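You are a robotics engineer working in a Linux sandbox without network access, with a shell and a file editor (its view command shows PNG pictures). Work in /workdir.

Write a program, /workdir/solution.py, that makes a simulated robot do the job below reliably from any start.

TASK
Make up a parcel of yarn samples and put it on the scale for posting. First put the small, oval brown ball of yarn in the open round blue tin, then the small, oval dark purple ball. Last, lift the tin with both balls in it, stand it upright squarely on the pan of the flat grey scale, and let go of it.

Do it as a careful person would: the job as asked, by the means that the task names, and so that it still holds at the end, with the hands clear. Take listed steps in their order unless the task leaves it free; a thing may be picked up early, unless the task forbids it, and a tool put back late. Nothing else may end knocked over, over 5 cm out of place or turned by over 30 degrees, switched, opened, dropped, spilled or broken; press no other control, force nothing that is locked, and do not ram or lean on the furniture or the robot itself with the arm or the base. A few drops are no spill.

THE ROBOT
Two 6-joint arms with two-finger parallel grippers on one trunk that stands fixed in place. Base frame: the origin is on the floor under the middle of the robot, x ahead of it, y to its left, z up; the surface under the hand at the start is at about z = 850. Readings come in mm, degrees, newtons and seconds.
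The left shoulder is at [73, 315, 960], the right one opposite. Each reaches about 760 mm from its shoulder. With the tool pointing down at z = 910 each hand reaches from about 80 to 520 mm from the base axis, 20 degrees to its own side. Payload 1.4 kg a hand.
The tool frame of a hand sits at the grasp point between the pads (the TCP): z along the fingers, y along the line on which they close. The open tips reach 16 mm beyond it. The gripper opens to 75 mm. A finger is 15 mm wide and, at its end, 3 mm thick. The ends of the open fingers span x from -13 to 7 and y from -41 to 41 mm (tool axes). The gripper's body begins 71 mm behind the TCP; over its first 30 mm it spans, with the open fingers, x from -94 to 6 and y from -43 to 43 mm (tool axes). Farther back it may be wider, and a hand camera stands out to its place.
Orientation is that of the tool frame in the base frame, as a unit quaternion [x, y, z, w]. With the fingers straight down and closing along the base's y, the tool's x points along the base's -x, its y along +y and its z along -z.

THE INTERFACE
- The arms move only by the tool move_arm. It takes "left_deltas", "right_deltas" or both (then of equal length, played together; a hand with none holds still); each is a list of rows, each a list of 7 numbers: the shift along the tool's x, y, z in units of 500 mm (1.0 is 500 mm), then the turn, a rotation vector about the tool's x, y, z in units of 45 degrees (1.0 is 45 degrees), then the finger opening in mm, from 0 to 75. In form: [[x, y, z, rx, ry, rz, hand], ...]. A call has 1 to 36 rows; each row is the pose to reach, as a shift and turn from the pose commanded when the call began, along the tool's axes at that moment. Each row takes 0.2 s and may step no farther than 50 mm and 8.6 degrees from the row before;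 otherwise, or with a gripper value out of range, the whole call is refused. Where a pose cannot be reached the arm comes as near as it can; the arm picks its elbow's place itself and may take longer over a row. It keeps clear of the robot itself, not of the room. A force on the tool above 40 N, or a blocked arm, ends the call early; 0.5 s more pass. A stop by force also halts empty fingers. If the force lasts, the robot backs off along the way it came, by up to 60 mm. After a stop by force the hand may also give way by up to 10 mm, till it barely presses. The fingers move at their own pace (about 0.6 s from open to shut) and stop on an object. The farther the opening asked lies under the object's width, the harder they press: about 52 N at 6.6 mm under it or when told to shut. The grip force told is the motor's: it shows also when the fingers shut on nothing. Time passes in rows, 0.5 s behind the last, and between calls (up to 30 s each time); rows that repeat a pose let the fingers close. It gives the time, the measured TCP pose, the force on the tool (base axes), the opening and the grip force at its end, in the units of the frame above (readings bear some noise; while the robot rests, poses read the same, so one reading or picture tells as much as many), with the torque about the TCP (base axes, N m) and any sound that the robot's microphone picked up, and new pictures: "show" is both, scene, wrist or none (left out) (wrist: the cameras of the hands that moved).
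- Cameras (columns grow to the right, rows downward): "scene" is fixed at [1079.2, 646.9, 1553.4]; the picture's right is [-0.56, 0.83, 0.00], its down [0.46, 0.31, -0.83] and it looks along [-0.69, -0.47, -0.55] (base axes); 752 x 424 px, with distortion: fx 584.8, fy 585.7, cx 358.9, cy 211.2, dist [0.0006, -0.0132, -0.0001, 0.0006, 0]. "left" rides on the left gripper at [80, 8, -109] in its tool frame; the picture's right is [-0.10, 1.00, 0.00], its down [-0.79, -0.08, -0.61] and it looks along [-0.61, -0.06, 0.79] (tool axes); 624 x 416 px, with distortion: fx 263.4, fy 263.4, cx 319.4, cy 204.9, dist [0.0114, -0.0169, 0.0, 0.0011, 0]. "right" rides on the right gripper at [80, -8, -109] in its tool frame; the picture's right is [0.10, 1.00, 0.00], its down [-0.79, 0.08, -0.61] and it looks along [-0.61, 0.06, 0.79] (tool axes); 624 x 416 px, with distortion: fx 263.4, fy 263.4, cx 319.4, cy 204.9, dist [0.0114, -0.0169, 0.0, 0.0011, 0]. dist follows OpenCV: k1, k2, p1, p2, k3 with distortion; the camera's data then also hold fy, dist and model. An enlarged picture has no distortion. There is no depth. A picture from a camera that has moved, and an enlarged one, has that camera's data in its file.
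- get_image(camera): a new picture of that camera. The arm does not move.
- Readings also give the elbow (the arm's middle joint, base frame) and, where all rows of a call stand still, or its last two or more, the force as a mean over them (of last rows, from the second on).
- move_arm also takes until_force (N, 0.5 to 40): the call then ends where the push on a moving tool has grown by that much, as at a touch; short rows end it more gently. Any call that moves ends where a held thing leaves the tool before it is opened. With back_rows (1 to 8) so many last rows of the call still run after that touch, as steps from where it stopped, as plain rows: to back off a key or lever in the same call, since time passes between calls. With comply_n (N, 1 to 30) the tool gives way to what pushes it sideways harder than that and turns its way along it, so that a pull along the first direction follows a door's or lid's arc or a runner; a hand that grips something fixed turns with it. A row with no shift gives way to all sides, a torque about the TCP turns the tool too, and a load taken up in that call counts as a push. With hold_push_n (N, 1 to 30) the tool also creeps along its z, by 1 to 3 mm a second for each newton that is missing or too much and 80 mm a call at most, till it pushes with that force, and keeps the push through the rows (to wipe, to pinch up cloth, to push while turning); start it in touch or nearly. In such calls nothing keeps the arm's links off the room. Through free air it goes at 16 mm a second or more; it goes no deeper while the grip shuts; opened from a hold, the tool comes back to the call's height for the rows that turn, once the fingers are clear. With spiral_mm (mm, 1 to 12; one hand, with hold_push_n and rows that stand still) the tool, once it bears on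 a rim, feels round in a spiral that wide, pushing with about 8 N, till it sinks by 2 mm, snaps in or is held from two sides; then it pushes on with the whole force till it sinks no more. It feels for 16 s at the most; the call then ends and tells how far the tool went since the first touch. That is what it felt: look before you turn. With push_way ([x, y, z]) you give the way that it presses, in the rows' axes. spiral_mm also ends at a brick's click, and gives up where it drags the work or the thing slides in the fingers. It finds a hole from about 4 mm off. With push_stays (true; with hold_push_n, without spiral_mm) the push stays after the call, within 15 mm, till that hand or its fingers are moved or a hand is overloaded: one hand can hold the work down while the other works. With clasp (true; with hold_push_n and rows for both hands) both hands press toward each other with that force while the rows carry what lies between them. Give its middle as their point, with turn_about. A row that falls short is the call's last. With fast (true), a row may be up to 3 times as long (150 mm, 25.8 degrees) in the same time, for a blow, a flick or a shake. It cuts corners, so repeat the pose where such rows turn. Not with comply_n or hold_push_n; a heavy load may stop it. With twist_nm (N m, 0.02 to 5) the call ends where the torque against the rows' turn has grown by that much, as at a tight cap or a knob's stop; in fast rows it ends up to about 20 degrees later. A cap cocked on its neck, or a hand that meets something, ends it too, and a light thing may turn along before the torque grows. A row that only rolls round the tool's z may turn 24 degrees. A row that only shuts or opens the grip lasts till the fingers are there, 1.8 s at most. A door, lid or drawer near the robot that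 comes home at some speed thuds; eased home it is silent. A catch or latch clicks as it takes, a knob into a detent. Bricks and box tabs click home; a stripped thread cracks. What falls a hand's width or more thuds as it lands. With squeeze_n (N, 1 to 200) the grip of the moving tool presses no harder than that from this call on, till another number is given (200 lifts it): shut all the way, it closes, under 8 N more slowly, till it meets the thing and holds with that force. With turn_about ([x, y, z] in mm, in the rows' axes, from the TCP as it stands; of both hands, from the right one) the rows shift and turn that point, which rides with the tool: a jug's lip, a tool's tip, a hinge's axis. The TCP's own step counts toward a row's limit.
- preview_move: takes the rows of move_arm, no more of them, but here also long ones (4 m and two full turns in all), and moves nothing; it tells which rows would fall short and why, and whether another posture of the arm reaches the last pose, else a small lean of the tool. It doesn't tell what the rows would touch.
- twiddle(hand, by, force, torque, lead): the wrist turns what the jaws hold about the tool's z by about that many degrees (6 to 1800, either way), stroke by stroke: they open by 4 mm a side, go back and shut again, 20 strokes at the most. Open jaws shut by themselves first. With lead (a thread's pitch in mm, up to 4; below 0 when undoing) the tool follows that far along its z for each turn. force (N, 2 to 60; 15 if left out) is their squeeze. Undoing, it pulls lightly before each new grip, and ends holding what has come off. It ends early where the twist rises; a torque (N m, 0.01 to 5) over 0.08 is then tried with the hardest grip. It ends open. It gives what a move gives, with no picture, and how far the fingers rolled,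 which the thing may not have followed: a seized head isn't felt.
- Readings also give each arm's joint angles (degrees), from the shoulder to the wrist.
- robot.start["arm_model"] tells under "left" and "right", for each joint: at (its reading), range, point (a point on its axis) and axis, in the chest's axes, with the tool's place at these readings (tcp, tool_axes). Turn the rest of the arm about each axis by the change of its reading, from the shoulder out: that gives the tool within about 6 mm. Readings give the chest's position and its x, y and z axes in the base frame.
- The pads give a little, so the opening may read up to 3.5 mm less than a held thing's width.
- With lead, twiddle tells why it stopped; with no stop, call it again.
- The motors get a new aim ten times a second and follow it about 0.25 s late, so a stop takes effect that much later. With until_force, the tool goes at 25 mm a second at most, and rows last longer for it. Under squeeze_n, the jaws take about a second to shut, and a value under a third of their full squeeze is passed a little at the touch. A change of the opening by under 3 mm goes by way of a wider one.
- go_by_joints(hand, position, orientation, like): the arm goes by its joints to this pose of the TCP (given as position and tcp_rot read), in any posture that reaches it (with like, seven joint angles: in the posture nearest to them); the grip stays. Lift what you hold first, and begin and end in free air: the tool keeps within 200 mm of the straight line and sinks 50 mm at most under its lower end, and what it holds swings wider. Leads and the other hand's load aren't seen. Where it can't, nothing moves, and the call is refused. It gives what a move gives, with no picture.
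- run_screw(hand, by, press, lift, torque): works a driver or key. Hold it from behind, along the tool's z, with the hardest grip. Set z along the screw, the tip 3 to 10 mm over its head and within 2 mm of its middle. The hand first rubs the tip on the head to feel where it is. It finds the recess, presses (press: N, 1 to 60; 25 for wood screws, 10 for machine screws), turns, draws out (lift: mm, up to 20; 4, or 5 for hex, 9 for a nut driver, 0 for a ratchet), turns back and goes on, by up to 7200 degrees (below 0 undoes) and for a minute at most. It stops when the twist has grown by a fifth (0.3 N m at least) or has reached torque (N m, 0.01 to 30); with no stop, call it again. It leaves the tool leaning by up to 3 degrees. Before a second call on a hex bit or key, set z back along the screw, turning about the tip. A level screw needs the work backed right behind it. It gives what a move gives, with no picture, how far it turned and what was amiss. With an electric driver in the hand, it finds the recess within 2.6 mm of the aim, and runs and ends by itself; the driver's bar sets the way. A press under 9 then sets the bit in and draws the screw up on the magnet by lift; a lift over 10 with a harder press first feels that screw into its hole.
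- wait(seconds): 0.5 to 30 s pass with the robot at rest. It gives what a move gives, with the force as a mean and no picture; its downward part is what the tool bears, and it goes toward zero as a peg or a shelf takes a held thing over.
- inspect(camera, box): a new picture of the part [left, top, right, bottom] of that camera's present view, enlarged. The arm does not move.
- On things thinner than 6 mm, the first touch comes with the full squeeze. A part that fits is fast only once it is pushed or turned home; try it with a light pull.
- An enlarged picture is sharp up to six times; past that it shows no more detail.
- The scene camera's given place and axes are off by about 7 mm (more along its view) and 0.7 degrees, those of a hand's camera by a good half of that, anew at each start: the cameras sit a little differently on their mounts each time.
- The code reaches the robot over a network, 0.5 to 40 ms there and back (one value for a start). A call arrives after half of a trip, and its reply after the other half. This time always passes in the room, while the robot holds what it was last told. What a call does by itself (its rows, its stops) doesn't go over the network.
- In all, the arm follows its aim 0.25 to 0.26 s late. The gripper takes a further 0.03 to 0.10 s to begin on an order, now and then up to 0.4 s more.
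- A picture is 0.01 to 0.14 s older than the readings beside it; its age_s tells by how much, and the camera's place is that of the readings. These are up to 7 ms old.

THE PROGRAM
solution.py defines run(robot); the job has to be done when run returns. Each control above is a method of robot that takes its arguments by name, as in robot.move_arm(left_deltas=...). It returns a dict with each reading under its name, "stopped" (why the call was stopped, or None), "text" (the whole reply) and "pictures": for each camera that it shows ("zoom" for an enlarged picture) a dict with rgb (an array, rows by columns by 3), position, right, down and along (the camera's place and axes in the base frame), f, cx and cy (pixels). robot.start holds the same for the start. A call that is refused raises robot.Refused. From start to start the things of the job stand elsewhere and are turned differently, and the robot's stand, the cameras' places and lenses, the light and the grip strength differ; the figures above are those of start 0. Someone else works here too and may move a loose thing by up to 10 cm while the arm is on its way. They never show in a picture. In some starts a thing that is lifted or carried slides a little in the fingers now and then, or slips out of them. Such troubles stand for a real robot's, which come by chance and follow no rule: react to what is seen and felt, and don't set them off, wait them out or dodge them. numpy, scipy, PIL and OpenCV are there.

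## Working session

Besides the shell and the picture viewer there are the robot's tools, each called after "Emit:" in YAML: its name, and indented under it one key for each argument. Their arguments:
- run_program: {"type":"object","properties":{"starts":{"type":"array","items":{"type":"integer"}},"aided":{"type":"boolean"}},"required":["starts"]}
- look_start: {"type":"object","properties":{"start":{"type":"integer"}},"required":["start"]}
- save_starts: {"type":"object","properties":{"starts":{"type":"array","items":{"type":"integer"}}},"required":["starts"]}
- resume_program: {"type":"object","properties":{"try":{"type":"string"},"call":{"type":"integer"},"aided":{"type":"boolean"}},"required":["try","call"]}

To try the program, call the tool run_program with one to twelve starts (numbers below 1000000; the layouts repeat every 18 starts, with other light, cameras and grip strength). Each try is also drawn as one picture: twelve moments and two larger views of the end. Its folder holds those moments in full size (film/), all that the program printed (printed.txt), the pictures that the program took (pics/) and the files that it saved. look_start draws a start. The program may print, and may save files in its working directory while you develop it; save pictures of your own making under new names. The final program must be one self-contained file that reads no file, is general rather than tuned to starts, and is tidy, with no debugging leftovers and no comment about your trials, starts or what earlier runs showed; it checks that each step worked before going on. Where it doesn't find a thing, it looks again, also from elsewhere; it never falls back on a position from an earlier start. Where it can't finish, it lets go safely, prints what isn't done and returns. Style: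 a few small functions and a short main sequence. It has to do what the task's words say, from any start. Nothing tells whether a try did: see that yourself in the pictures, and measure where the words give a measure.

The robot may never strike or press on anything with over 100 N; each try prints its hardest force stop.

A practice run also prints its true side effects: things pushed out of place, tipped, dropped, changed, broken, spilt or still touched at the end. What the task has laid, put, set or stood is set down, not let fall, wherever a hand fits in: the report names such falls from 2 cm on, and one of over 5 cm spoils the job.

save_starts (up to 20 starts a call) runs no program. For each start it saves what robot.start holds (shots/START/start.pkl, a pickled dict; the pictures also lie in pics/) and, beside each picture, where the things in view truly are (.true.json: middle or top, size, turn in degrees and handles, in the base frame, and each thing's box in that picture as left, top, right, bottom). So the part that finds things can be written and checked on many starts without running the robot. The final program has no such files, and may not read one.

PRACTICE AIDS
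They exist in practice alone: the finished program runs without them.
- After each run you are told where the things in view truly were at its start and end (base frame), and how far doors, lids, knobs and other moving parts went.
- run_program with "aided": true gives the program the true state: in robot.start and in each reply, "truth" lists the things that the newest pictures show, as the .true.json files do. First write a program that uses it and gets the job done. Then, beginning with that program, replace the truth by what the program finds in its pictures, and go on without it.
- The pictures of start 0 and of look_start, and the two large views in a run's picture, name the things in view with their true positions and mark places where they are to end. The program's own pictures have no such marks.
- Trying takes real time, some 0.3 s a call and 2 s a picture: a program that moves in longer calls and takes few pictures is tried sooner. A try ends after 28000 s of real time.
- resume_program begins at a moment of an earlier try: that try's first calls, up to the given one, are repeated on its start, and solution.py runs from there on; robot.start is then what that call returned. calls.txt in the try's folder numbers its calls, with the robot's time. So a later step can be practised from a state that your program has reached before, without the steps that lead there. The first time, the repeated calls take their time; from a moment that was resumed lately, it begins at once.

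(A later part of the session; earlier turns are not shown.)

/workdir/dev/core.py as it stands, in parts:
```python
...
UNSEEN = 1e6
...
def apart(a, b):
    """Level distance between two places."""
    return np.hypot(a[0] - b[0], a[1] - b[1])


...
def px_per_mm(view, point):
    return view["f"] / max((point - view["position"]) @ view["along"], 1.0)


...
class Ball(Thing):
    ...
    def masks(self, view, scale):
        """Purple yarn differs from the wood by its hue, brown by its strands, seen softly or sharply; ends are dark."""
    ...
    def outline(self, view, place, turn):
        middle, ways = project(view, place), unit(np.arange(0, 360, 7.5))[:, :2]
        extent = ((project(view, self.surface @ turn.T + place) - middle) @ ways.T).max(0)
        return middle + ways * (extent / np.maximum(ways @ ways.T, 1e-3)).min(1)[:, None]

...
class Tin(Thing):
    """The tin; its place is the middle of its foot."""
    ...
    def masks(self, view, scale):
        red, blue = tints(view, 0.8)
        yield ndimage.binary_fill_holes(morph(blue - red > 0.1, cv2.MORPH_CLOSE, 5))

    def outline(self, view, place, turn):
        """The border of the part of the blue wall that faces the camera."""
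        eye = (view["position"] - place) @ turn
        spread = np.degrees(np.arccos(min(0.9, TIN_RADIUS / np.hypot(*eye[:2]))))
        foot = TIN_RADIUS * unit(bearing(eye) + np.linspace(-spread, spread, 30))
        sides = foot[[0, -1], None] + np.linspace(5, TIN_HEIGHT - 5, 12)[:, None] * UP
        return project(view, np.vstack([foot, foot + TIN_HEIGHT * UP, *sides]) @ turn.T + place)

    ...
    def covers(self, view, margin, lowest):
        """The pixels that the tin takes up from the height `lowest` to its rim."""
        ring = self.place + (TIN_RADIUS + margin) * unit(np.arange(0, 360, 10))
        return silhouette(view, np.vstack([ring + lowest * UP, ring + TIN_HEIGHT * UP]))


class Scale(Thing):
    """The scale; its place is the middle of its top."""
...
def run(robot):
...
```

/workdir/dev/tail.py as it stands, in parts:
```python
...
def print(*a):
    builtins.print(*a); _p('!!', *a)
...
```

Emit:
run_program:
  starts: [112,130,131,132,133,134,135,136,137,138,139,140]
  aided: false

```text
start 112: the program ran to its end; ended at 209 s after 116 calls; force stops 0; side effects: none; picture: runs/016_start112/film.png
truly, at the start (base frame, mm): walnut yarn ball middle [485.0, 200.0, 869.0], turned -90.0 degrees; sample tin middle [510.0, 37.0, 895.0], turned 159.0 degrees; damson yarn ball middle [603.0, 200.0, 869.0], turned -90.0 degrees; yarn scale pan top [558.0, -250.0, 868.0], turned -90.0 degrees; yarn scale tare button middle [454.0, -305.0, 869.0], slid to -0.0 (shut 0.0, open 2.0); yarn scale middle [540.0, -250.0, 859.0], turned -90.0 degrees; lint roller middle [702.0, -449.0, 876.0], turned 0.0 degrees; wad of wool waste middle [395.0, -605.0, 857.0], turned 10.0 degrees; wad of wool waste middle [510.0, -615.0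, 857.0], turned -90.0 degrees; wad of wool waste middle [450.0, -635.0, 857.0], turned -40.0 degrees; navy yarn ball middle [706.0, 126.0, 873.0], turned -173.0 degrees; lint roller drum middle [758.0, -449.0, 876.0], turned to -0.0 degrees (shut 0.0, open 360.0); rust yarn cop middle [635.0, 625.0, 876.0], turned 83.0 degrees; maroon yarn cop middle [799.0, 427.0, 873.0], turned -6.0 degrees
truly, at the end (base frame, mm): walnut yarn ball middle [594.0, -238.0, 892.0], turned -149.0 degrees; sample tin middle [560.0, -248.0, 913.0], turned 131.0 degrees; damson yarn ball middle [539.0, -277.0, 891.0], turned -147.0 degrees; yarn scale pan top [558.0, -250.0, 868.0], turned -90.0 degrees; wad of wool waste middle [395.0, -605.0, 857.0], turned 10.0 degrees; wad of wool waste middle [450.0, -635.0, 857.0], turned -40.0 degrees; yarn scale tare button middle [454.0, -305.0, 869.0], slid to -0.0 (shut 0.0, open 2.0); wad of wool waste middle [510.0, -615.0, 857.0], turned -90.0 degrees
truly, parts that move: yarn scale tare button slides from 0 (shut) to 2 (open) mm: -0 at the start, -0 to -0 on the way, -0 at the end; lint roller drum turns from 0 (shut) to 360 (open) degrees: -0 at the start, -0 to -0 on the way, -0 at the end

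start 130: the program ran to its end; ended at 217 s after 124 calls; force stops 0; side effects: none; picture: runs/016_start130/film.png
truly, at the start (base frame, mm): walnut yarn ball middle [485.0, 200.0, 869.0], turned -90.0 degrees; sample tin middle [510.0, 37.0, 895.0], turned 159.0 degrees; damson yarn ball middle [603.0, 200.0, 869.0], turned -90.0 degrees; yarn scale pan top [558.0, -250.0, 868.0], turned -90.0 degrees; yarn scale tare button middle [454.0, -305.0, 869.0], slid to -0.0 (shut 0.0, open 2.0); yarn scale middle [540.0, -250.0, 859.0], turned -90.0 degrees; lint roller middle [702.0, -449.0, 876.0], turned 0.0 degrees; wad of wool waste middle [395.0, -605.0, 857.0], turned 10.0 degrees; wad of wool waste middle [510.0, -615.0, 857.0], turned -90.0 degrees; wad of wool waste middle [450.0, -635.0, 857.0], turned -40.0 degrees; navy yarn ball middle [706.0, 126.0, 873.0], turned -173.0 degrees; lint roller drum middle [758.0, -449.0, 876.0], turned to -0.0 degrees (shut 0.0, open 360.0); rust yarn cop middle [635.0, 625.0, 876.0], turned 83.0 degrees; maroon yarn cop middle [799.0, 427.0, 873.0], turned -6.0 degrees
truly, at the end (base frame, mm): walnut yarn ball middle [588.0, -245.0, 891.0], turned -153.0 degrees; sample tin middle [558.0, -248.0, 913.0], turned 136.0 degrees; damson yarn ball middle [545.0, -267.0, 891.0], turned 26.0 degrees; wad of wool waste middle [395.0, -605.0, 857.0], turned 10.0 degrees; wad of wool waste middle [450.0, -635.0, 857.0], turned -40.0 degrees; yarn scale tare button middle [454.0, -305.0, 869.0], slid to -0.0 (shut 0.0, open 2.0); wad of wool waste middle [510.0, -615.0, 857.0], turned -90.0 degrees
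truly, parts that move: yarn scale tare button slides from 0 (shut) to 2 (open) mm: -0 at the start, -0 to -0 on the way, -0 at the end; lint roller drum turns from 0 (shut) to 360 (open) degrees: -0 at the start, -0 to -0 on the way, -0 at the end

start 131: the program ran to its end; ended at 194 s after 104 calls; force stops 0; side effects: none; picture: runs/016_start131/film.png
truly, at the start (base frame, mm): walnut yarn ball middle [485.0, 200.0, 869.0], turned -90.0 degrees; sample tin middle [543.0, 42.0, 895.0], turned 54.0 degrees; damson yarn ball middle [603.0, 200.0, 869.0], turned -90.0 degrees; yarn scale pan top [558.0, -250.0, 868.0], turned -90.0 degrees; yarn scale tare button middle [454.0, -305.0, 869.0], slid to -0.0 (shut 0.0, open 2.0); yarn scale middle [540.0, -250.0, 859.0], turned -90.0 degrees; lint roller middle [702.0, -449.0, 876.0], turned 0.0 degrees; wad of wool waste middle [395.0, -605.0, 857.0], turned 10.0 degrees; wad of wool waste middle [510.0, -615.0, 857.0], turned -90.0 degrees; wad of wool waste middle [450.0, -635.0, 857.0], turned -40.0 degrees; navy yarn ball middle [706.0, 126.0, 873.0], turned -173.0 degrees; lint roller drum middle [758.0, -449.0, 876.0], turned to -0.0 degrees (shut 0.0, open 360.0); rust yarn cop middle [635.0, 625.0, 876.0], turned 83.0 degrees; maroon yarn cop middle [799.0, 427.0, 873.0], turned -6.0 degrees
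truly, at the end (base frame, mm): walnut yarn ball middle [583.0, -246.0, 891.0], turned -152.0 degrees; sample tin middle [557.0, -253.0, 913.0], turned 23.0 degrees; damson yarn ball middle [535.0, -270.0, 891.0], turned 33.0 degrees; yarn scale pan top [558.0, -250.0, 868.0], turned -90.0 degrees; wad of wool waste middle [395.0, -605.0, 857.0], turned 10.0 degrees; wad of wool waste middle [450.0, -635.0, 857.0], turned -40.0 degrees; yarn scale tare button middle [454.0, -305.0, 869.0], slid to -0.0 (shut 0.0, open 2.0); wad of wool waste middle [510.0, -615.0, 857.0], turned -90.0 degrees; yarn scale middle [540.0, -250.0, 859.0], turned -90.0 degrees
truly, parts that move: yarn scale tare button slides from 0 (shut) to 2 (open) mm: -0 at the start, -0 to -0 on the way, -0 at the end; lint roller drum turns from 0 (shut) to 360 (open) degrees: -0 at the start, -0 to -0 on the way, -0 at the end

start 132: the program ran to its end; ended at 216 s after 122 calls; force stops 0; side effects: none; picture: runs/016_start132/film.png
truly, at the start (base frame, mm): walnut yarn ball middle [535.0, 250.0, 869.0], turned -90.0 degrees; sample tin middle [476.0, 29.0, 895.0], turned 160.0 degrees; damson yarn ball middle [653.0, 250.0, 869.0], turned -90.0 degrees; yarn scale pan top [608.0, -200.0, 868.0], turned -90.0 degrees; yarn scale tare button middle [504.0, -255.0, 869.0], slid to -0.0 (shut 0.0, open 2.0); yarn scale middle [590.0, -200.0, 859.0], turned -90.0 degrees; wad of wool waste middle [560.0, -565.0, 857.0], turned -90.0 degrees; lint roller middle [752.0, -399.0, 876.0], turned 0.0 degrees; navy yarn ball middle [756.0, 176.0, 873.0], turned -173.0 degrees; lint roller drum middle [808.0, -399.0, 876.0], turned to -0.0 degrees (shut 0.0, open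 360.0)
truly, at the end (base frame, mm): walnut yarn ball middle [639.0, -206.0, 891.0], turned -155.0 degrees; sample tin middle [607.0, -204.0, 913.0], turned 133.0 degrees; damson yarn ball middle [583.0, -217.0, 891.0], turned 22.0 degrees; yarn scale pan top [608.0, -200.0, 868.0], turned -90.0 degrees; wad of wool waste middle [445.0, -555.0, 857.0], turned 10.0 degrees; wad of wool waste middle [500.0, -585.0, 857.0], turned -40.0 degrees; wad of wool waste middle [560.0, -565.0, 857.0], turned -90.0 degrees; yarn scale tare button middle [504.0, -255.0, 869.0], slid to -0.0 (shut 0.0, open 2.0)
truly, parts that move: yarn scale tare button slides from 0 (shut) to 2 (open) mm: -0 at the start, -0 to -0 on the way, -0 at the end; lint roller drum turns from 0 (shut) to 360 (open) degrees: -0 at the start, -0 to -0 on the way, -0 at the end

start 133: the program ran to its end; ended at 249 s after 144 calls; force stops 0; side effects: none; picture: runs/016_start133/film.png
truly, at the start (base frame, mm): walnut yarn ball middle [435.0, 200.0, 869.0], turned -90.0 degrees; sample tin middle [480.0, -15.0, 895.0], turned -93.0 degrees; damson yarn ball middle [553.0, 200.0, 869.0], turned -90.0 degrees; yarn scale pan top [508.0, -250.0, 868.0], turned -90.0 degrees; yarn scale tare button middle [404.0, -305.0, 869.0], slid to -0.0 (shut 0.0, open 2.0); yarn scale middle [490.0, -250.0, 859.0], turned -90.0 degrees; navy yarn ball middle [656.0, 126.0, 873.0], turned -173.0 degrees; lint roller middle [652.0, -449.0, 876.0], turned 0.0 degrees; maroon yarn cop middle [749.0, 427.0, 873.0], turned -6.0 degrees; rust yarn cop middle [585.0, 625.0, 876.0], turned 83.0 degrees; shaggy cream yarn cop middle [795.0, 198.0, 885.0], turned 74.0 degrees; silver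 marl yarn cop middle [788.0, 140.0, 914.0], turned 83.0 degrees; denim heather yarn cop middle [755.0, 85.0, 875.0], turned -70.0 degrees; lint roller drum middle [708.0, -449.0, 876.0], turned to -0.0 degrees (shut 0.0, open 360.0); cornflower blue yarn cop middle [829.0, 275.0, 869.0], turned -87.0 degrees
truly, at the end (base frame, mm): walnut yarn ball middle [525.0, -247.0, 891.0], turned -150.0 degrees; sample tin middle [512.0, -254.0, 913.0], turned -119.0 degrees; damson yarn ball middle [483.0, -276.0, 891.0], turned 27.0 degrees; yarn scale pan top [508.0, -250.0, 868.0], turned -90.0 degrees; wad of wool waste middle [345.0, -605.0, 857.0], turned 10.0 degrees; wad of wool waste middle [400.0, -635.0, 857.0], turned -40.0 degrees; yarn scale tare button middle [404.0, -305.0, 869.0], slid to -0.0 (shut 0.0, open 2.0); yarn scale middle [490.0, -250.0, 859.0], turned -90.0 degrees; lint roller middle [652.0, -449.0, 876.0], turned 0.0 degrees; rust yarn cop middle [585.0, 625.0, 876.0], turned 83.0 degrees; empty paper tube middle [550.0, -740.0, 864.0], turned 90.0 degrees
truly, parts that move: yarn scale tare button slides from 0 (shut) to 2 (open) mm: -0 at the start, -0 to -0 on the way, -0 at the end; lint roller drum turns from 0 (shut) to 360 (open) degrees: -0 at the start, -0 to -0 on the way, -0 at the end; stapler arm turns from 0 (shut) to 9 (open) degrees: -0 at the start, -0 to -0 on the way, -0 at the end

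start 134: the program ran to its end; ended at 218 s after 124 calls; force stops 0; side effects: none; picture: runs/016_start134/film.png
truly, at the start (base frame, mm): walnut yarn ball middle [485.0, 250.0, 869.0], turned -90.0 degrees; sample tin middle [442.0, 31.0, 895.0], turned 130.0 degrees; damson yarn ball middle [603.0, 250.0, 869.0], turned -90.0 degrees; yarn scale pan top [558.0, -200.0, 868.0], turned -90.0 degrees; yarn scale tare button middle [454.0, -255.0, 869.0], slid to -0.0 (shut 0.0, open 2.0); yarn scale middle [540.0, -200.0, 859.0], turned -90.0 degrees; wad of wool waste middle [395.0, -555.0, 857.0], turned 10.0 degrees; lint roller middle [702.0, -399.0, 876.0], turned 0.0 degrees; wad of wool waste middle [510.0, -565.0, 857.0], turned -90.0 degrees; navy yarn ball middle [706.0, 176.0, 873.0], turned -173.0 degrees; empty paper tube middle [600.0, -690.0, 864.0], turned 90.0 degrees; maroon yarn cop middle [799.0, 477.0, 873.0], turned -6.0 degrees; rust yarn cop middle [635.0, 675.0, 876.0], turned 83.0 degrees; silver marl yarn cop middle [838.0, 190.0, 914.0], turned 83.0 degrees
truly, at the end (base frame, mm): walnut yarn ball middle [586.0, -195.0, 891.0], turned -157.0 degrees; sample tin middle [551.0, -199.0, 913.0], turned 101.0 degrees; damson yarn ball middle [540.0, -214.0, 891.0], turned 23.0 degrees; yarn scale pan top [558.0, -200.0, 868.0], turned -90.0 degrees; wad of wool waste middle [395.0, -555.0, 857.0], turned 10.0 degrees; wad of wool waste middle [450.0, -585.0, 857.0], turned -40.0 degrees; wad of wool waste middle [510.0, -565.0, 857.0], turned -90.0 degrees; yarn scale tare button middle [454.0, -255.0, 869.0], slid to -0.0 (shut 0.0, open 2.0)
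truly, parts that move: yarn scale tare button slides from 0 (shut) to 2 (open) mm: -0 at the start, -0 to -0 on the way, -0 at the end; lint roller drum turns from 0 (shut) to 360 (open) degrees: -0 at the start, -0 to -0 on the way, -0 at the end

start 135: the program ran to its end; ended at 210 s after 117 calls; force stops 0; side effects: none; picture: runs/016_start135/film.png
truly, at the start (base frame, mm): walnut yarn ball middle [435.0, 150.0, 869.0], turned -90.0 degrees; sample tin middle [500.0, -64.0, 895.0], turned -80.0 degrees; damson yarn ball middle [553.0, 150.0, 869.0], turned -90.0 degrees; yarn scale pan top [508.0, -300.0, 868.0], turned -90.0 degrees; yarn scale tare button middle [404.0, -355.0, 869.0], slid to -0.0 (shut 0.0, open 2.0); yarn scale middle [490.0, -300.0, 859.0], turned -90.0 degrees; rust yarn cop middle [585.0, 575.0, 876.0], turned 83.0 degrees; navy yarn ball middle [656.0, 76.0, 873.0], turned -173.0 degrees; maroon yarn cop middle [749.0, 377.0, 873.0], turned -6.0 degrees; lint roller middle [652.0, -499.0, 876.0], turned 0.0 degrees; shaggy cream yarn cop middle [795.0, 148.0, 885.0], turned 74.0 degrees; cornflower blue yarn cop middle [829.0, 225.0, 869.0], turned -87.0 degrees; silver marl yarn cop middle [788.0, 90.0, 914.0], turned 83.0 degrees; denim heather yarn cop middle [755.0, 35.0, 875.0], turned -70.0 degrees
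truly, at the end (base frame, mm): walnut yarn ball middle [545.0, -288.0, 891.0], turned -155.0 degrees; sample tin middle [509.0, -299.0, 913.0], turned -106.0 degrees; damson yarn ball middle [492.0, -309.0, 891.0], turned -153.0 degrees; yarn scale pan top [508.0, -300.0, 868.0], turned -90.0 degrees; wad of wool waste middle [345.0, -655.0, 857.0], turned 10.0 degrees; yarn scale tare button middle [404.0, -355.0, 869.0], slid to -0.0 (shut 0.0, open 2.0); wad of wool waste middle [400.0, -685.0, 857.0], turned -40.0 degrees; yarn scale middle [490.0, -300.0, 859.0], turned -90.0 degrees; rust yarn cop middle [585.0, 575.0, 876.0], turned 83.0 degrees; lint roller middle [652.0, -499.0, 876.0], turned 0.0 degrees
truly, parts that move: yarn scale tare button slides from 0 (shut) to 2 (open) mm: -0 at the start, -0 to -0 on the way, -0 at the end; lint roller drum turns from 0 (shut) to 360 (open) degrees: -0 at the start, -0 to -0 on the way, -0 at the end

start 136: the program ran to its end; ended at 211 s after 112 calls; force stops 0; side effects: none; picture: runs/016_start136/film.png
truly, at the start (base frame, mm): walnut yarn ball middle [585.0, 200.0, 869.0], turned -90.0 degrees; sample tin middle [499.0, -3.0, 895.0], turned 95.0 degrees; damson yarn ball middle [703.0, 200.0, 869.0], turned -90.0 degrees; yarn scale pan top [658.0, -250.0, 868.0], turned -90.0 degrees; yarn scale tare button middle [554.0, -305.0, 869.0], slid to -0.0 (shut 0.0, open 2.0); yarn scale middle [640.0, -250.0, 859.0], turned -90.0 degrees; wad of wool waste middle [495.0, -605.0, 857.0], turned 10.0 degrees; wad of wool waste middle [550.0, -635.0, 857.0], turned -40.0 degrees; wad of wool waste middle [610.0, -615.0, 857.0], turned -90.0 degrees; lint roller middle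 [802.0, -449.0, 876.0], turned 0.0 degrees; navy yarn ball middle [806.0, 126.0, 873.0], turned -173.0 degrees
truly, at the end (base frame, mm): walnut yarn ball middle [686.0, -240.0, 891.0], turned -156.0 degrees; sample tin middle [658.0, -245.0, 913.0], turned 65.0 degrees; damson yarn ball middle [636.0, -255.0, 891.0], turned 19.0 degrees; wad of wool waste middle [495.0, -605.0, 857.0], turned 10.0 degrees; wad of wool waste middle [550.0, -635.0, 857.0], turned -40.0 degrees; yarn scale tare button middle [554.0, -305.0, 869.0], slid to -0.0 (shut 0.0, open 2.0); wad of wool waste middle [610.0, -615.0, 857.0], turned -90.0 degrees
truly, parts that move: yarn scale tare button slides from 0 (shut) to 2 (open) mm: -0 at the start, -0 to -0 on the way, -0 at the end; lint roller drum turns from 0 (shut) to 360 (open) degrees: -0 at the start, -0 to -0 on the way, -0 at the end

start 137: the program ran to its end; ended at 216 s after 121 calls; force stops 0; side effects: none; picture: runs/016_start137/film.png
truly, at the start (base frame, mm): walnut yarn ball middle [435.0, 250.0, 869.0], turned -90.0 degrees; sample tin middle [470.0, 34.0, 895.0], turned -88.0 degrees; damson yarn ball middle [553.0, 250.0, 869.0], turned -90.0 degrees; yarn scale pan top [508.0, -200.0, 868.0], turned -90.0 degrees; yarn scale tare button middle [404.0, -255.0, 869.0], slid to -0.0 (shut 0.0, open 2.0); yarn scale middle [490.0, -200.0, 859.0], turned -90.0 degrees; wad of wool waste middle [345.0, -555.0, 857.0], turned 10.0 degrees; wad of wool waste middle [400.0, -585.0, 857.0], turned -40.0 degrees; wad of wool waste middle [460.0, -565.0, 857.0], turned -90.0 degrees; lint roller middle [652.0, -399.0, 876.0], turned 0.0 degrees; navy yarn ball middle [656.0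, 176.0, 873.0], turned -173.0 degrees
truly, at the end (base frame, mm): walnut yarn ball middle [531.0, -192.0, 891.0], turned -149.0 degrees; sample tin middle [502.0, -198.0, 913.0], turned -116.0 degrees; damson yarn ball middle [484.0, -212.0, 891.0], turned 27.0 degrees; yarn scale pan top [508.0, -200.0, 868.0], turned -90.0 degrees; wad of wool waste middle [345.0, -555.0, 857.0], turned 10.0 degrees; wad of wool waste middle [400.0, -585.0, 857.0], turned -40.0 degrees; wad of wool waste middle [460.0, -565.0, 857.0], turned -90.0 degrees; yarn scale tare button middle [404.0, -255.0, 869.0], slid to -0.0 (shut 0.0, open 2.0); empty paper tube middle [550.0, -690.0, 864.0], turned 90.0 degrees; rust yarn cop middle [585.0, 675.0, 876.0], turned 83.0 degrees; lint roller middle [652.0, -399.0, 876.0], turned 0.0 degrees
truly, parts that move: yarn scale tare button slides from 0 (shut) to 2 (open) mm: -0 at the start, -0 to -0 on the way, -0 at the end; lint roller drum turns from 0 (shut) to 360 (open) degrees: -0 at the start, -0 to -0 on the way, -0 at the end

start 138: the program ran to its end; ended at 223 s after 124 calls; force stops 0; side effects: none; picture: runs/016_start138/film.png
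truly, at the start (base frame, mm): walnut yarn ball middle [485.0, 200.0, 869.0], turned -90.0 degrees; sample tin middle [414.0, -40.0, 895.0], turned 161.0 degrees; damson yarn ball middle [603.0, 200.0, 869.0], turned -90.0 degrees; yarn scale pan top [558.0, -250.0, 868.0], turned -90.0 degrees; yarn scale tare button middle [454.0, -305.0, 869.0], slid to -0.0 (shut 0.0, open 2.0); yarn scale middle [540.0, -250.0, 859.0], turned -90.0 degrees; lint roller middle [702.0, -449.0, 876.0], turned 0.0 degrees; wad of wool waste middle [395.0, -605.0, 857.0], turned 10.0 degrees; wad of wool waste middle [510.0, -615.0, 857.0], turned -90.0 degrees; wad of wool waste middle [450.0, -635.0, 857.0], turned -40.0 degrees; navy yarn ball middle [706.0, 126.0, 873.0], turned -173.0 degrees; lint roller drum middle [758.0, -449.0, 876.0], turned to -0.0 degrees (shut 0.0, open 360.0); rust yarn cop middle [635.0, 625.0, 876.0], turned 83.0 degrees; maroon yarn cop middle [799.0, 427.0, 873.0], turned -6.0 degrees
truly, at the end (base frame, mm): walnut yarn ball middle [601.0, -244.0, 891.0], turned -152.0 degrees; sample tin middle [560.0, -255.0, 913.0], turned 129.0 degrees; damson yarn ball middle [535.0, -259.0, 891.0], turned -153.0 degrees; yarn scale pan top [558.0, -250.0, 868.0], turned -90.0 degrees; wad of wool waste middle [395.0, -605.0, 857.0], turned 10.0 degrees; wad of wool waste middle [450.0, -635.0, 857.0], turned -40.0 degrees; yarn scale tare button middle [454.0, -305.0, 869.0], slid to -0.0 (shut 0.0, open 2.0); wad of wool waste middle [510.0, -615.0, 857.0], turned -90.0 degrees
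truly, parts that move: yarn scale tare button slides from 0 (shut) to 2 (open) mm: -0 at the start, -0 to -0 on the way, -0 at the end; lint roller drum turns from 0 (shut) to 360 (open) degrees: -0 at the start, -0 to -0 on the way, -0 at the end

start 139: the program ran to its end; ended at 213 s after 117 calls; force stops 0; side effects: none; picture: runs/016_start139/film.png
truly, at the start (base frame, mm): walnut yarn ball middle [485.0, 200.0, 869.0], turned -90.0 degrees; sample tin middle [502.0, 34.0, 895.0], turned -16.0 degrees; damson yarn ball middle [603.0, 200.0, 869.0], turned -90.0 degrees; yarn scale pan top [558.0, -250.0, 868.0], turned -90.0 degrees; yarn scale tare button middle [454.0, -305.0, 869.0], slid to -0.0 (shut 0.0, open 2.0); yarn scale middle [540.0, -250.0, 859.0], turned -90.0 degrees; lint roller middle [702.0, -449.0, 876.0], turned 0.0 degrees; wad of wool waste middle [395.0, -605.0, 857.0], turned 10.0 degrees; wad of wool waste middle [510.0, -615.0, 857.0], turned -90.0 degrees; wad of wool waste middle [450.0, -635.0, 857.0], turned -40.0 degrees; navy yarn ball middle [706.0, 126.0, 873.0], turned -173.0 degrees; lint roller drum middle [758.0, -449.0, 876.0], turned to -0.0 degrees (shut 0.0, open 360.0); rust yarn cop middle [635.0, 625.0, 876.0], turned 83.0 degrees; maroon yarn cop middle [799.0, 427.0, 873.0], turned -6.0 degrees
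truly, at the end (base frame, mm): walnut yarn ball middle [595.0, -249.0, 891.0], turned -150.0 degrees; sample tin middle [558.0, -255.0, 913.0], turned -45.0 degrees; damson yarn ball middle [539.0, -277.0, 891.0], turned -152.0 degrees; yarn scale pan top [558.0, -250.0, 868.0], turned -90.0 degrees; wad of wool waste middle [395.0, -605.0, 857.0], turned 10.0 degrees; wad of wool waste middle [450.0, -635.0, 857.0], turned -40.0 degrees; yarn scale tare button middle [454.0, -305.0, 869.0], slid to -0.0 (shut 0.0, open 2.0); wad of wool waste middle [510.0, -615.0, 857.0], turned -90.0 degrees; yarn scale middle [540.0, -250.0, 859.0], turned -90.0 degrees
truly, parts that move: yarn scale tare button slides from 0 (shut) to 2 (open) mm: -0 at the start, -0 to -0 on the way, -0 at the end; lint roller drum turns from 0 (shut) to 360 (open) degrees: -0 at the start, -0 to -0 on the way, -0 at the end

start 140: the program ran to its end; ended at 210 s after 121 calls; force stops 0; side effects: none; picture: runs/016_start140/film.png
truly, at the start (base frame, mm): walnut yarn ball middle [435.0, 250.0, 869.0], turned -90.0 degrees; sample tin middle [416.0, 98.0, 895.0], turned -119.0 degrees; damson yarn ball middle [553.0, 250.0, 869.0], turned -90.0 degrees; yarn scale pan top [508.0, -200.0, 868.0], turned -90.0 degrees; yarn scale tare button middle [404.0, -255.0, 869.0], slid to -0.0 (shut 0.0, open 2.0); yarn scale middle [490.0, -200.0, 859.0], turned -90.0 degrees; wad of wool waste middle [345.0, -555.0, 857.0], turned 10.0 degrees; wad of wool waste middle [400.0, -585.0, 857.0], turned -40.0 degrees; wad of wool waste middle [460.0, -565.0, 857.0], turned -90.0 degrees; lint roller middle [652.0, -399.0, 876.0], turned 0.0 degrees; navy yarn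 ball middle [656.0, 176.0, 873.0], turned -173.0 degrees; lint roller drum middle [708.0, -399.0, 876.0], turned to -0.0 degrees (shut 0.0, open 360.0)
truly, at the end (base frame, mm): walnut yarn ball middle [534.0, -200.0, 891.0], turned -156.0 degrees; sample tin middle [506.0, -194.0, 913.0], turned -144.0 degrees; damson yarn ball middle [485.0, -220.0, 891.0], turned -144.0 degrees; wad of wool waste middle [345.0, -555.0, 857.0], turned 10.0 degrees; wad of wool waste middle [400.0, -585.0, 857.0], turned -40.0 degrees; wad of wool waste middle [460.0, -565.0, 857.0], turned -90.0 degrees; yarn scale tare button middle [404.0, -255.0, 869.0], slid to -0.0 (shut 0.0, open 2.0); empty paper tube middle [550.0, -690.0, 864.0], turned 90.0 degrees; rust yarn cop middle [585.0, 675.0, 876.0], turned 83.0 degrees; lint roller middle [652.0, -399.0, 876.0], turned 0.0 degrees
truly, parts that move: yarn scale tare button slides from 0 (shut) to 2 (open) mm: -0 at the start, -0 to -0 on the way, -0 at the end; lint roller drum turns from 0 (shut) to 360 (open) degrees: -0 at the start, -0 to -0 on the way, -0 at the end
```

```bash
cd /workdir && python dev/sum.py '016*' | cut -c1-260; for d in runs/016*; do echo "$d: $(cat $d/printed.txt | tr '\n' '|')"; done; diff <(cat dev/core.py dev/tail.py) solution.py && echo same
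```

```text
016_start112 tin at [] | low: [] | 81:TEXT ["right hand out of reach, approached as far as the arm can: row 1 (row 1: the arm can't take that pose f
016_start130 tin at [] | low: [] | 
016_start131 tin at [] | low: [] | 
016_start132 tin at [] | low: [] | 
016_start133 tin at [] | low: ['#4 l brown ball 0.75', '#18 r scale 0.66', '#21 r scale 0.62', '#36 r scale 0.28', '#37 r scale 0.75', '#38 r scale 0.41'] | 
016_start134 tin at [] | low: [] | 
016_start135 tin at [] | low: [] | 
016_start136 tin at [] | low: [] | 
016_start137 tin at [] | low: [] | 
016_start138 tin at [] | low: [] | 
016_start139 tin at [] | low: [] | 
016_start140 tin at [] | low: [] | 
runs/016_start112: 
runs/016_start130: 
runs/016_start131: 
runs/016_start132: 
runs/016_start133: 
runs/016_start134: 
runs/016_start135: 
runs/016_start136: 
runs/016_start137: 
runs/016_start138: 
runs/016_start139: 
runs/016_start140: 
same
```

View /workdir/runs/016_start133/film.png

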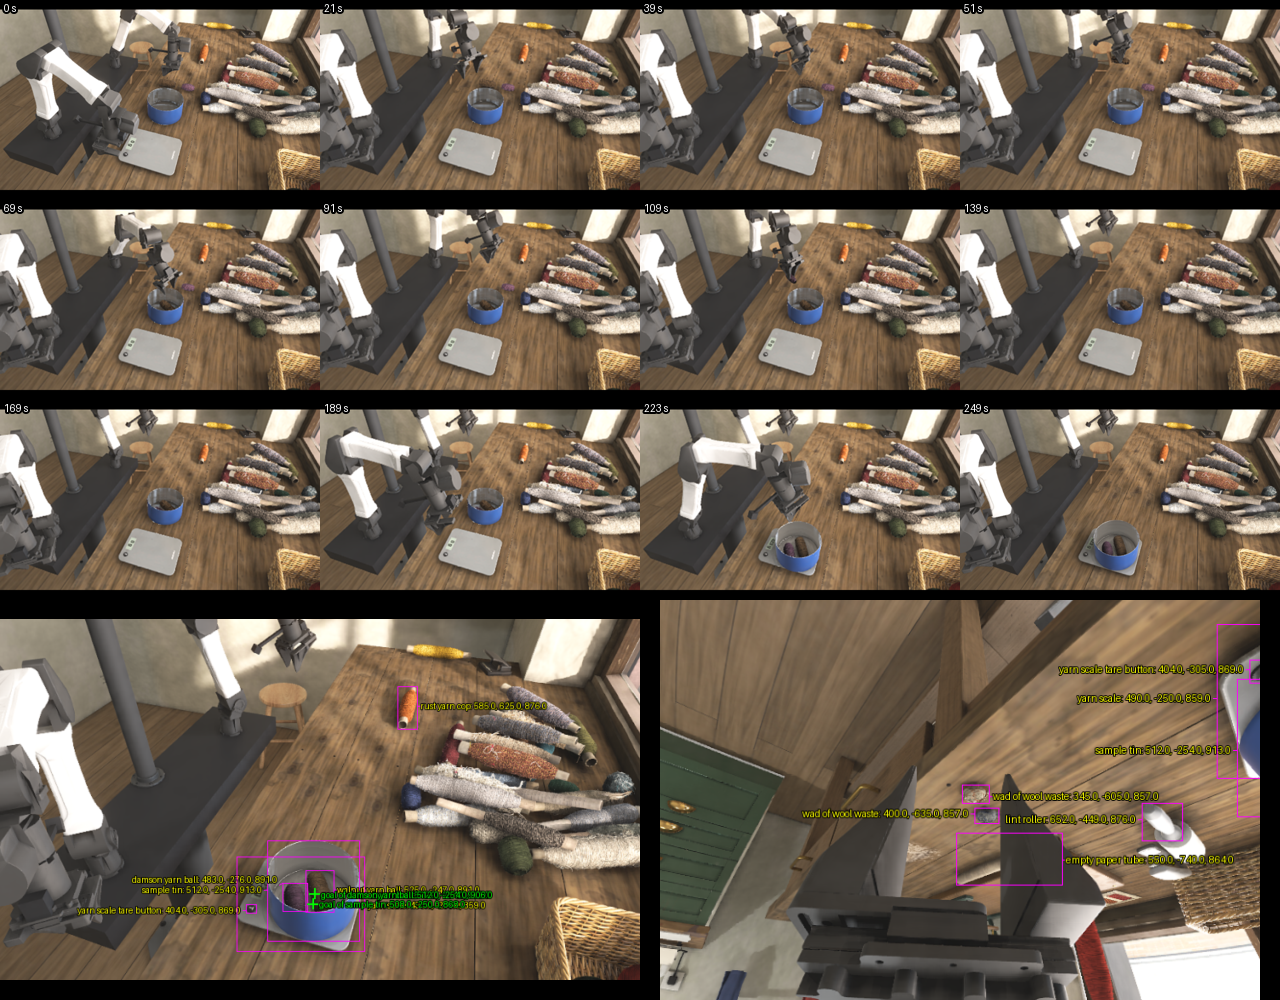

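```bash
cd /workdir && grep -n "scale\|tin near" runs/016_start133/full.txt | sed -n 8,60p | cut -c1-150; python dev/show2.py dev/a.png 3 0.66 016_start133:17,18,21,36,37,38,39,40,41; sed -n 75,85p runs/016_start112/full.txt | cut -c1-300
```

```text
63:   see#14 left tin near [475,-14,848] 90 -> [475,-14,848] [-0.2,0.0,-0.0] 0.96 OK 
68:   see#16 scene scale near [420,-90,868] 100 -> [489,-51,868] [0.4,-0.1,-89.9] 0.38 no 
69:   see#17 scene scale near [420,-270,868] 100 -> [484,-245,865] [1.0,0.1,-0.0] 1.0 OK 
71:   see#18 right scale near [484,-245,868] 90 -> [543,-253,886] [2.2,3.0,2.5] 0.66 no 
73:   see#19 scene scale near [600,-90,868] 100 -> [498,-50,866] [0.2,-0.9,-90.4] 0.41 no 
74:   see#20 scene scale near [600,-270,868] 100 -> [484,-245,865] [1.2,0.1,-0.1] 1.0 OK 
76:   see#21 right scale near [484,-245,868] 90 -> [559,-250,880] [2.5,3.8,3.1] 0.62 no 
78:   see#22 scene scale near [420,90,868] 100 -> [465,56,871] [-2.3,-1.1,-51.2] 0.28 no 
79:   see#23 scene scale near [600,90,868] 100 -> [714,177,867] [4.8,-2.6,-64.2] 0.39 no 
80:   see#24 scene scale near [420,-450,868] 100 -> [373,-410,865] [-1.0,1.0,-4.1] 0.29 no 
81:   see#25 scene scale near [780,-90,868] 100 -> [739,11,871] [-1.5,1.4,67.9] 0.3 no 
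82:   see#26 scene scale near [600,-450,868] 100 -> [496,-444,869] [0.3,0.3,-89.8] 0.59 no 
83:   see#27 scene scale near [780,-270,868] 100 -> [704,-262,868] [-1.4,0.0,0.1] 0.28 no 
84:   see#28 scene scale near [780,90,868] 100 -> [761,191,875] [-2.5,9.1,-40.8] 0.47 no 
85:   see#29 scene scale near [780,-450,868] 100 -> [705,-305,874] [-1.0,1.8,-0.6] 0.28 no 
86:   see#30 scene scale near [420,270,868] 100 -> [414,157,863] [0.3,-3.7,-70.3] 0.23 no 
87:   see#31 scene scale near [600,270,868] 100 -> [711,170,873] [4.3,-5.1,-63.0] 0.34 no 
88:   see#32 scene scale near [780,270,868] 100 -> [771,232,870] [-3.7,1.0,-14.5] 0.53 no 
89:   see#33 scene scale near [420,450,868] 100 -> [338,534,869] [0.8,-1.8,26.1] 0.27 no 
90:   see#34 scene scale near [600,450,868] 100 -> [703,394,870] [-2.3,2.5,-89.9] 0.27 no 
91:   see#35 scene scale near [780,450,868] 100 -> [888,551,867] [-1.3,2.7,-3.1] 0.61 no 
93:   see#36 right scale near [420,-90,868] 90 -> [479,-40,871] [-0.7,2.3,-89.1] 0.28 no 
95:   see#37 right scale near [420,-270,868] 90 -> [534,-247,838] [-0.9,-4.8,-92.4] 0.75 no 
97:   see#38 right scale near [600,-90,868] 90 -> [540,-45,890] [5.7,-0.3,-91.1] 0.41 no 
99:   see#39 right scale near [600,-270,868] 90 -> [511,-255,879] [0.9,-2.8,-1.8] 1.0 OK 
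100:   see#40 right scale near [600,-270,868] 90 -> [501,-256,878] [-0.5,-1.6,-1.9] 1.0 OK 
102:   see#41 right scale near [501,-256,878] 90 -> [497,-257,884] [-1.3,-2.5,-1.9] 1.0 OK 
104:   see#42 right tin near [475,-14,848] 90 -> [489,-4,867] [0.4,-1.4,0.0] 0.81 OK 
117:   see#43 right tin near [517,-257,884] 90 -> [530,-268,876] [-1.3,0.7,-0.0] 0.85 OK 
119:   see#44 right scale near [497,-257,884] 90 -> [498,-258,882] [0.1,-2.3,-1.6] 1.0 OK 
120:   see#45 right tin near [530,-268,876] 14 -> [530,-266,879] [-0.0,-0.0,-0.0] 0.81 OK 
129:   see#46 right tin near [530,-266,879] 90 -> [521,-264,877] [-1.3,0.1,0.0] 0.93 OK 
131:   see#47 right scale near [498,-258,882] 90 -> [497,-258,881] [-0.0,-1.3,-1.4] 1.0 OK 
132:   see#48 right tin near [521,-264,877] 14 -> [522,-261,879] [-0.0,-0.0,0.0] 0.87 OK 
149-153 r [434,49,918] hd 82 tilt 35 err [-1,0,-1] F [-4,-3,-1] w 49.9
   grip 0 3.6 [431,49,918]
155-160 r [446,57,985] hd 82 tilt 35 err [-3,-1,8] F [-1,0,-4] w 3.6
160-168 r [503,-199,985] hd 51 tilt 35 err [-1,1,-1] F [0,0,-6] w 3.6
168-170 r [503,-199,946] hd 51 tilt 35 err [2,-1,11] F [2,1,-3] w 3.6
   push [510,-200,933] F [1,1,1] t 173.7 t: 173.7
174-176 r [503,-199,933] hd 51 tilt 35 err [1,-1,0] F [-5,0,-3] w 3.6
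      TEXT ["right hand out of reach, approached as far as the arm can: row 1 (row 1: the arm can't take that pose from this posture; short by 0.0 mm and 3.0 degrees)"] None
   grip 50 50.2 [503,-200,933]
177-180 r [503,-199,991] hd 51 tilt 35 err [3,0,-3] F [6,-1,1] w 50.2
180-181 r [505,-198,1010] hd 51 tilt 34 err [0,0,0] F [-1,0,-2] w 50.2
```

View /workdir/dev/a.png

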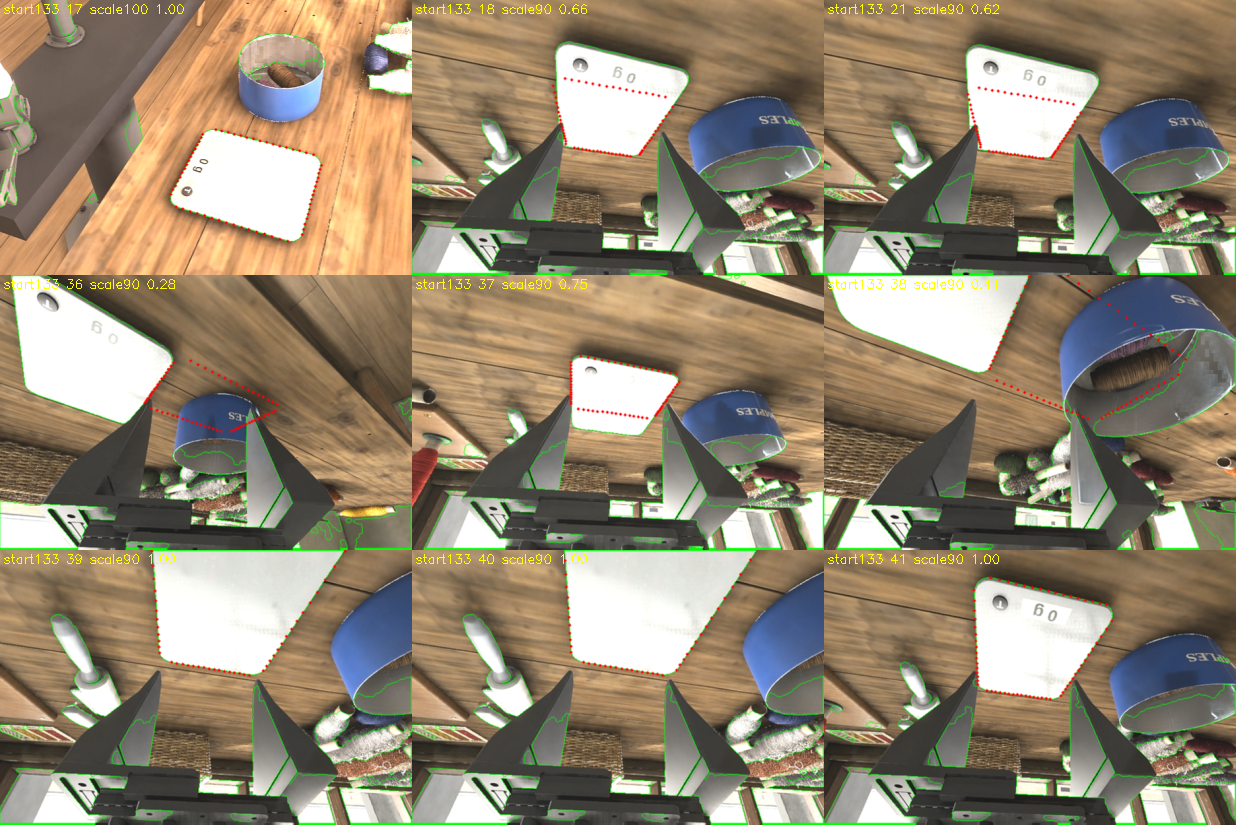

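```bash
cd /workdir && nproc && cat dev/t_see.py && cat > dev/t_scale.py <<'E'
import sys,pickle,glob,time; sys.path.insert(0,'dev')
from core import *
from multiprocessing import Pool
def fit2(self, view, mask, near, span, hidden, slack, lifts=(0,), first=25, keep=4):
    edge = np.where(mask, 0.5 - ndimage.distance_transform_edt(mask), ndimage.distance_transform_edt(~mask) - 0.5)
    edge[hidden] = UNSEEN
    def gaps(fit):
        pixels = self.outline(view, fit[:3], Rotation.from_euler("XYZ", fit[3:], degrees=True).as_matrix())
        return ndimage.map_coordinates(edge, pixels.T[::-1], order=1, cval=UNSEEN) / px_per_mm(view, fit[:3])
    def misfit(fit, guess, used, reach):
        gap = np.clip(gaps(fit)[used], -50, 50)
        return np.r_[gap / np.hypot(1, gap / reach), min(reach, 3) * (fit - guess) / slack]
    def refine(guess):
        fit = guess
        for reach in (8, 3, 1.5):
            fit = least_squares(misfit, fit, bounds=(guess - 3 * slack, guess + 3 * slack),
                                args=(guess, np.abs(gaps(fit)) < 25, reach), max_nfev=25).x
        gap = np.abs(gaps(fit))
        return fit, np.sum(gap < self.fuzz) / max(np.sum(gap < 1000), self.least_in_view * len(gap))
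    def cost(guess):
        return np.minimum(np.abs(gaps(guess)), self.stride).sum()
    steps = np.linspace(-span, span, 2 * round(span / self.stride) + 1)
    guesses = [min((np.r_[near + (dx, dy, dz), 0, 0, yaw] for dx, dy in product(steps, steps)), key=cost)
               for yaw in self.yaws for dz in lifts]
    return max(map(refine, sorted(guesses, key=cost)[:keep]), key=lambda found: found[1])
def job(run):
    cv2.setNumThreads(1)
    L=pickle.load(open(run+'/log2.pkl','rb')); out=[]; tinp=None
    for i,e in enumerate(L):
        if not e.get('fits'): continue
        f=e['fits'][0]
        if f['name']=='tin' and f['share']>.6: tinp=f['pose'][:3]; tincam=e['cam']
        if f['name']!='scale' or e['cam']=='scene': continue
        s=Scale(); v=e['view']; m=next(s.masks(v,px_per_mm(v,f['near']))); hid=[]
        if tinp is not None and tincam=='right' and apart(tinp,f['near'])<250:
            t=Tin(); t.place=tinp; hid=t.covers(v,4,0)
        t0=time.time(); a=fit2(s,v,m,f['near'],f['span'],hid,s.slack); t1=time.time()
        b=fit2(s,v,m,f['near'],f['span'],hid,s.slack,lifts=(0,18,-18)); t2=time.time()
        out.append((run[5:],i,len(hid)>0,a,b,t1-t0,t2-t1))
    return out
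if __name__=='__main__':
    runs=sorted(r for g in sys.argv[1:] for r in glob.glob('runs/'+g))
    with Pool() as p: R=sum(p.map(job,runs,1),[])
    pickle.dump(R,open('dev/scale_res.pkl','wb'))
    print(len(R),np.mean([r[5] for r in R]),np.mean([r[6] for r in R]))
    for r in R:
        d=apart(r[3][0],r[4][0])
        if min(r[3][1],r[4][1])<.86 or d>4: print(r[0],r[1],'hid' if r[2] else '   ',np.round(r[3][0]).astype(int),round(r[3][1],2),np.round(r[4][0]).astype(int),round(r[4][1],2))
E
OMP_NUM_THREADS=1 timeout 570 python dev/t_scale.py '01[1345]*' '016*' | cut -c1-140
```

```text
2
# replay logged views through see(): misses of things in view, and false finds
import sys,pickle,glob,re,time; sys.path.insert(0,'dev')
from core import *
from multiprocessing import Pool
MK={'brown ball':lambda:Ball('brown',90,21,.3),'purple ball':lambda:Ball('purple',67,20.3,.4),'tin':Tin,'scale':Scale}
N={'brown ball': 'walnut yarn ball', 'purple ball': 'damson yarn ball', 'tin': 'sample tin', 'scale': 'yarn scale'}
pat=sys.argv[1]
def job(run):
    log=pickle.load(open(run+'/log2.pkl','rb'))[:60]; out=[]
    for i,e in enumerate(log):
        if e['tag']=='sweep': todo=[(n,np.r_[e['near'][:2],850+MK[n]().height],100 if e['cam']=='scene' else 90) for n in MK]
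        else: todo=[(f['name'],f['near'],f['span']) for f in e.get('fits',[])]
        for n,near,span in todo:
            if not re.search(pat,n): continue
            th=MK[n](); T=e['truth'].get(N[n]); c=T['centre'] if T else (0,0); got=[]
            cv=th.convinces; th.convinces=lambda v,f,s:(got.append((f,s)),cv(v,f,s))[1]
            ok=th.see(e['view'],near,span); f,s=got[0]
            out.append((n,e['cam']=='scene',f'{run[5:]}#{i}',round(float(s),2),bool(ok),apart(f,c),np.abs(near[:2]-c[:2]).max()<max(span-25,25) and e['tag']!='sweep',f[:2].round()))
    return out
runs=sorted(r for g in sys.argv[2:] for r in glob.glob('runs/'+g))
R=sum(Pool(2).map(job,runs,1),[])
for k in sorted({r[:2] for r in R}):
    a=[r for r in R if r[:2]==k]
    print(k,len(a),'\n  weakest true',[(r[2],r[3],r[4]) for r in sorted((r for r in a if r[6]),key=lambda r:r[3]*r[4])[:5]],'\n  false',[(r[2],r[3],r[7].tolist()) for r in a if r[4] and r[5]>70],'\n  strongest rejected false',sorted(r[3] for r in a if not r[4] and r[5]>70)[-4:])
252 0.4381292670492142 0.722729984730009
011_start25 18     [ 505 -253  893    0   -6   -1] 0.94 [ 525 -253  891    1   -1    1] 0.7
016_start133 18     [ 543 -253  886    2    3    3] 0.66 [ 502 -254  890    0   -5   -2] 0.97
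016_start133 21     [ 559 -250  880    2    4    3] 0.62 [ 502 -255  890    0   -5   -2] 0.94
016_start133 36     [479 -40 871  -1   2 -89] 0.28 [516 -46 898   5  -5 -92] 0.38
016_start133 37     [ 534 -247  838   -1   -5  -92] 0.75 [ 503 -261  895    0   -5   -2] 1.0
016_start133 38     [540 -45 890   6   0 -91] 0.41 [531 -46 899   6   0 -91] 0.52
```

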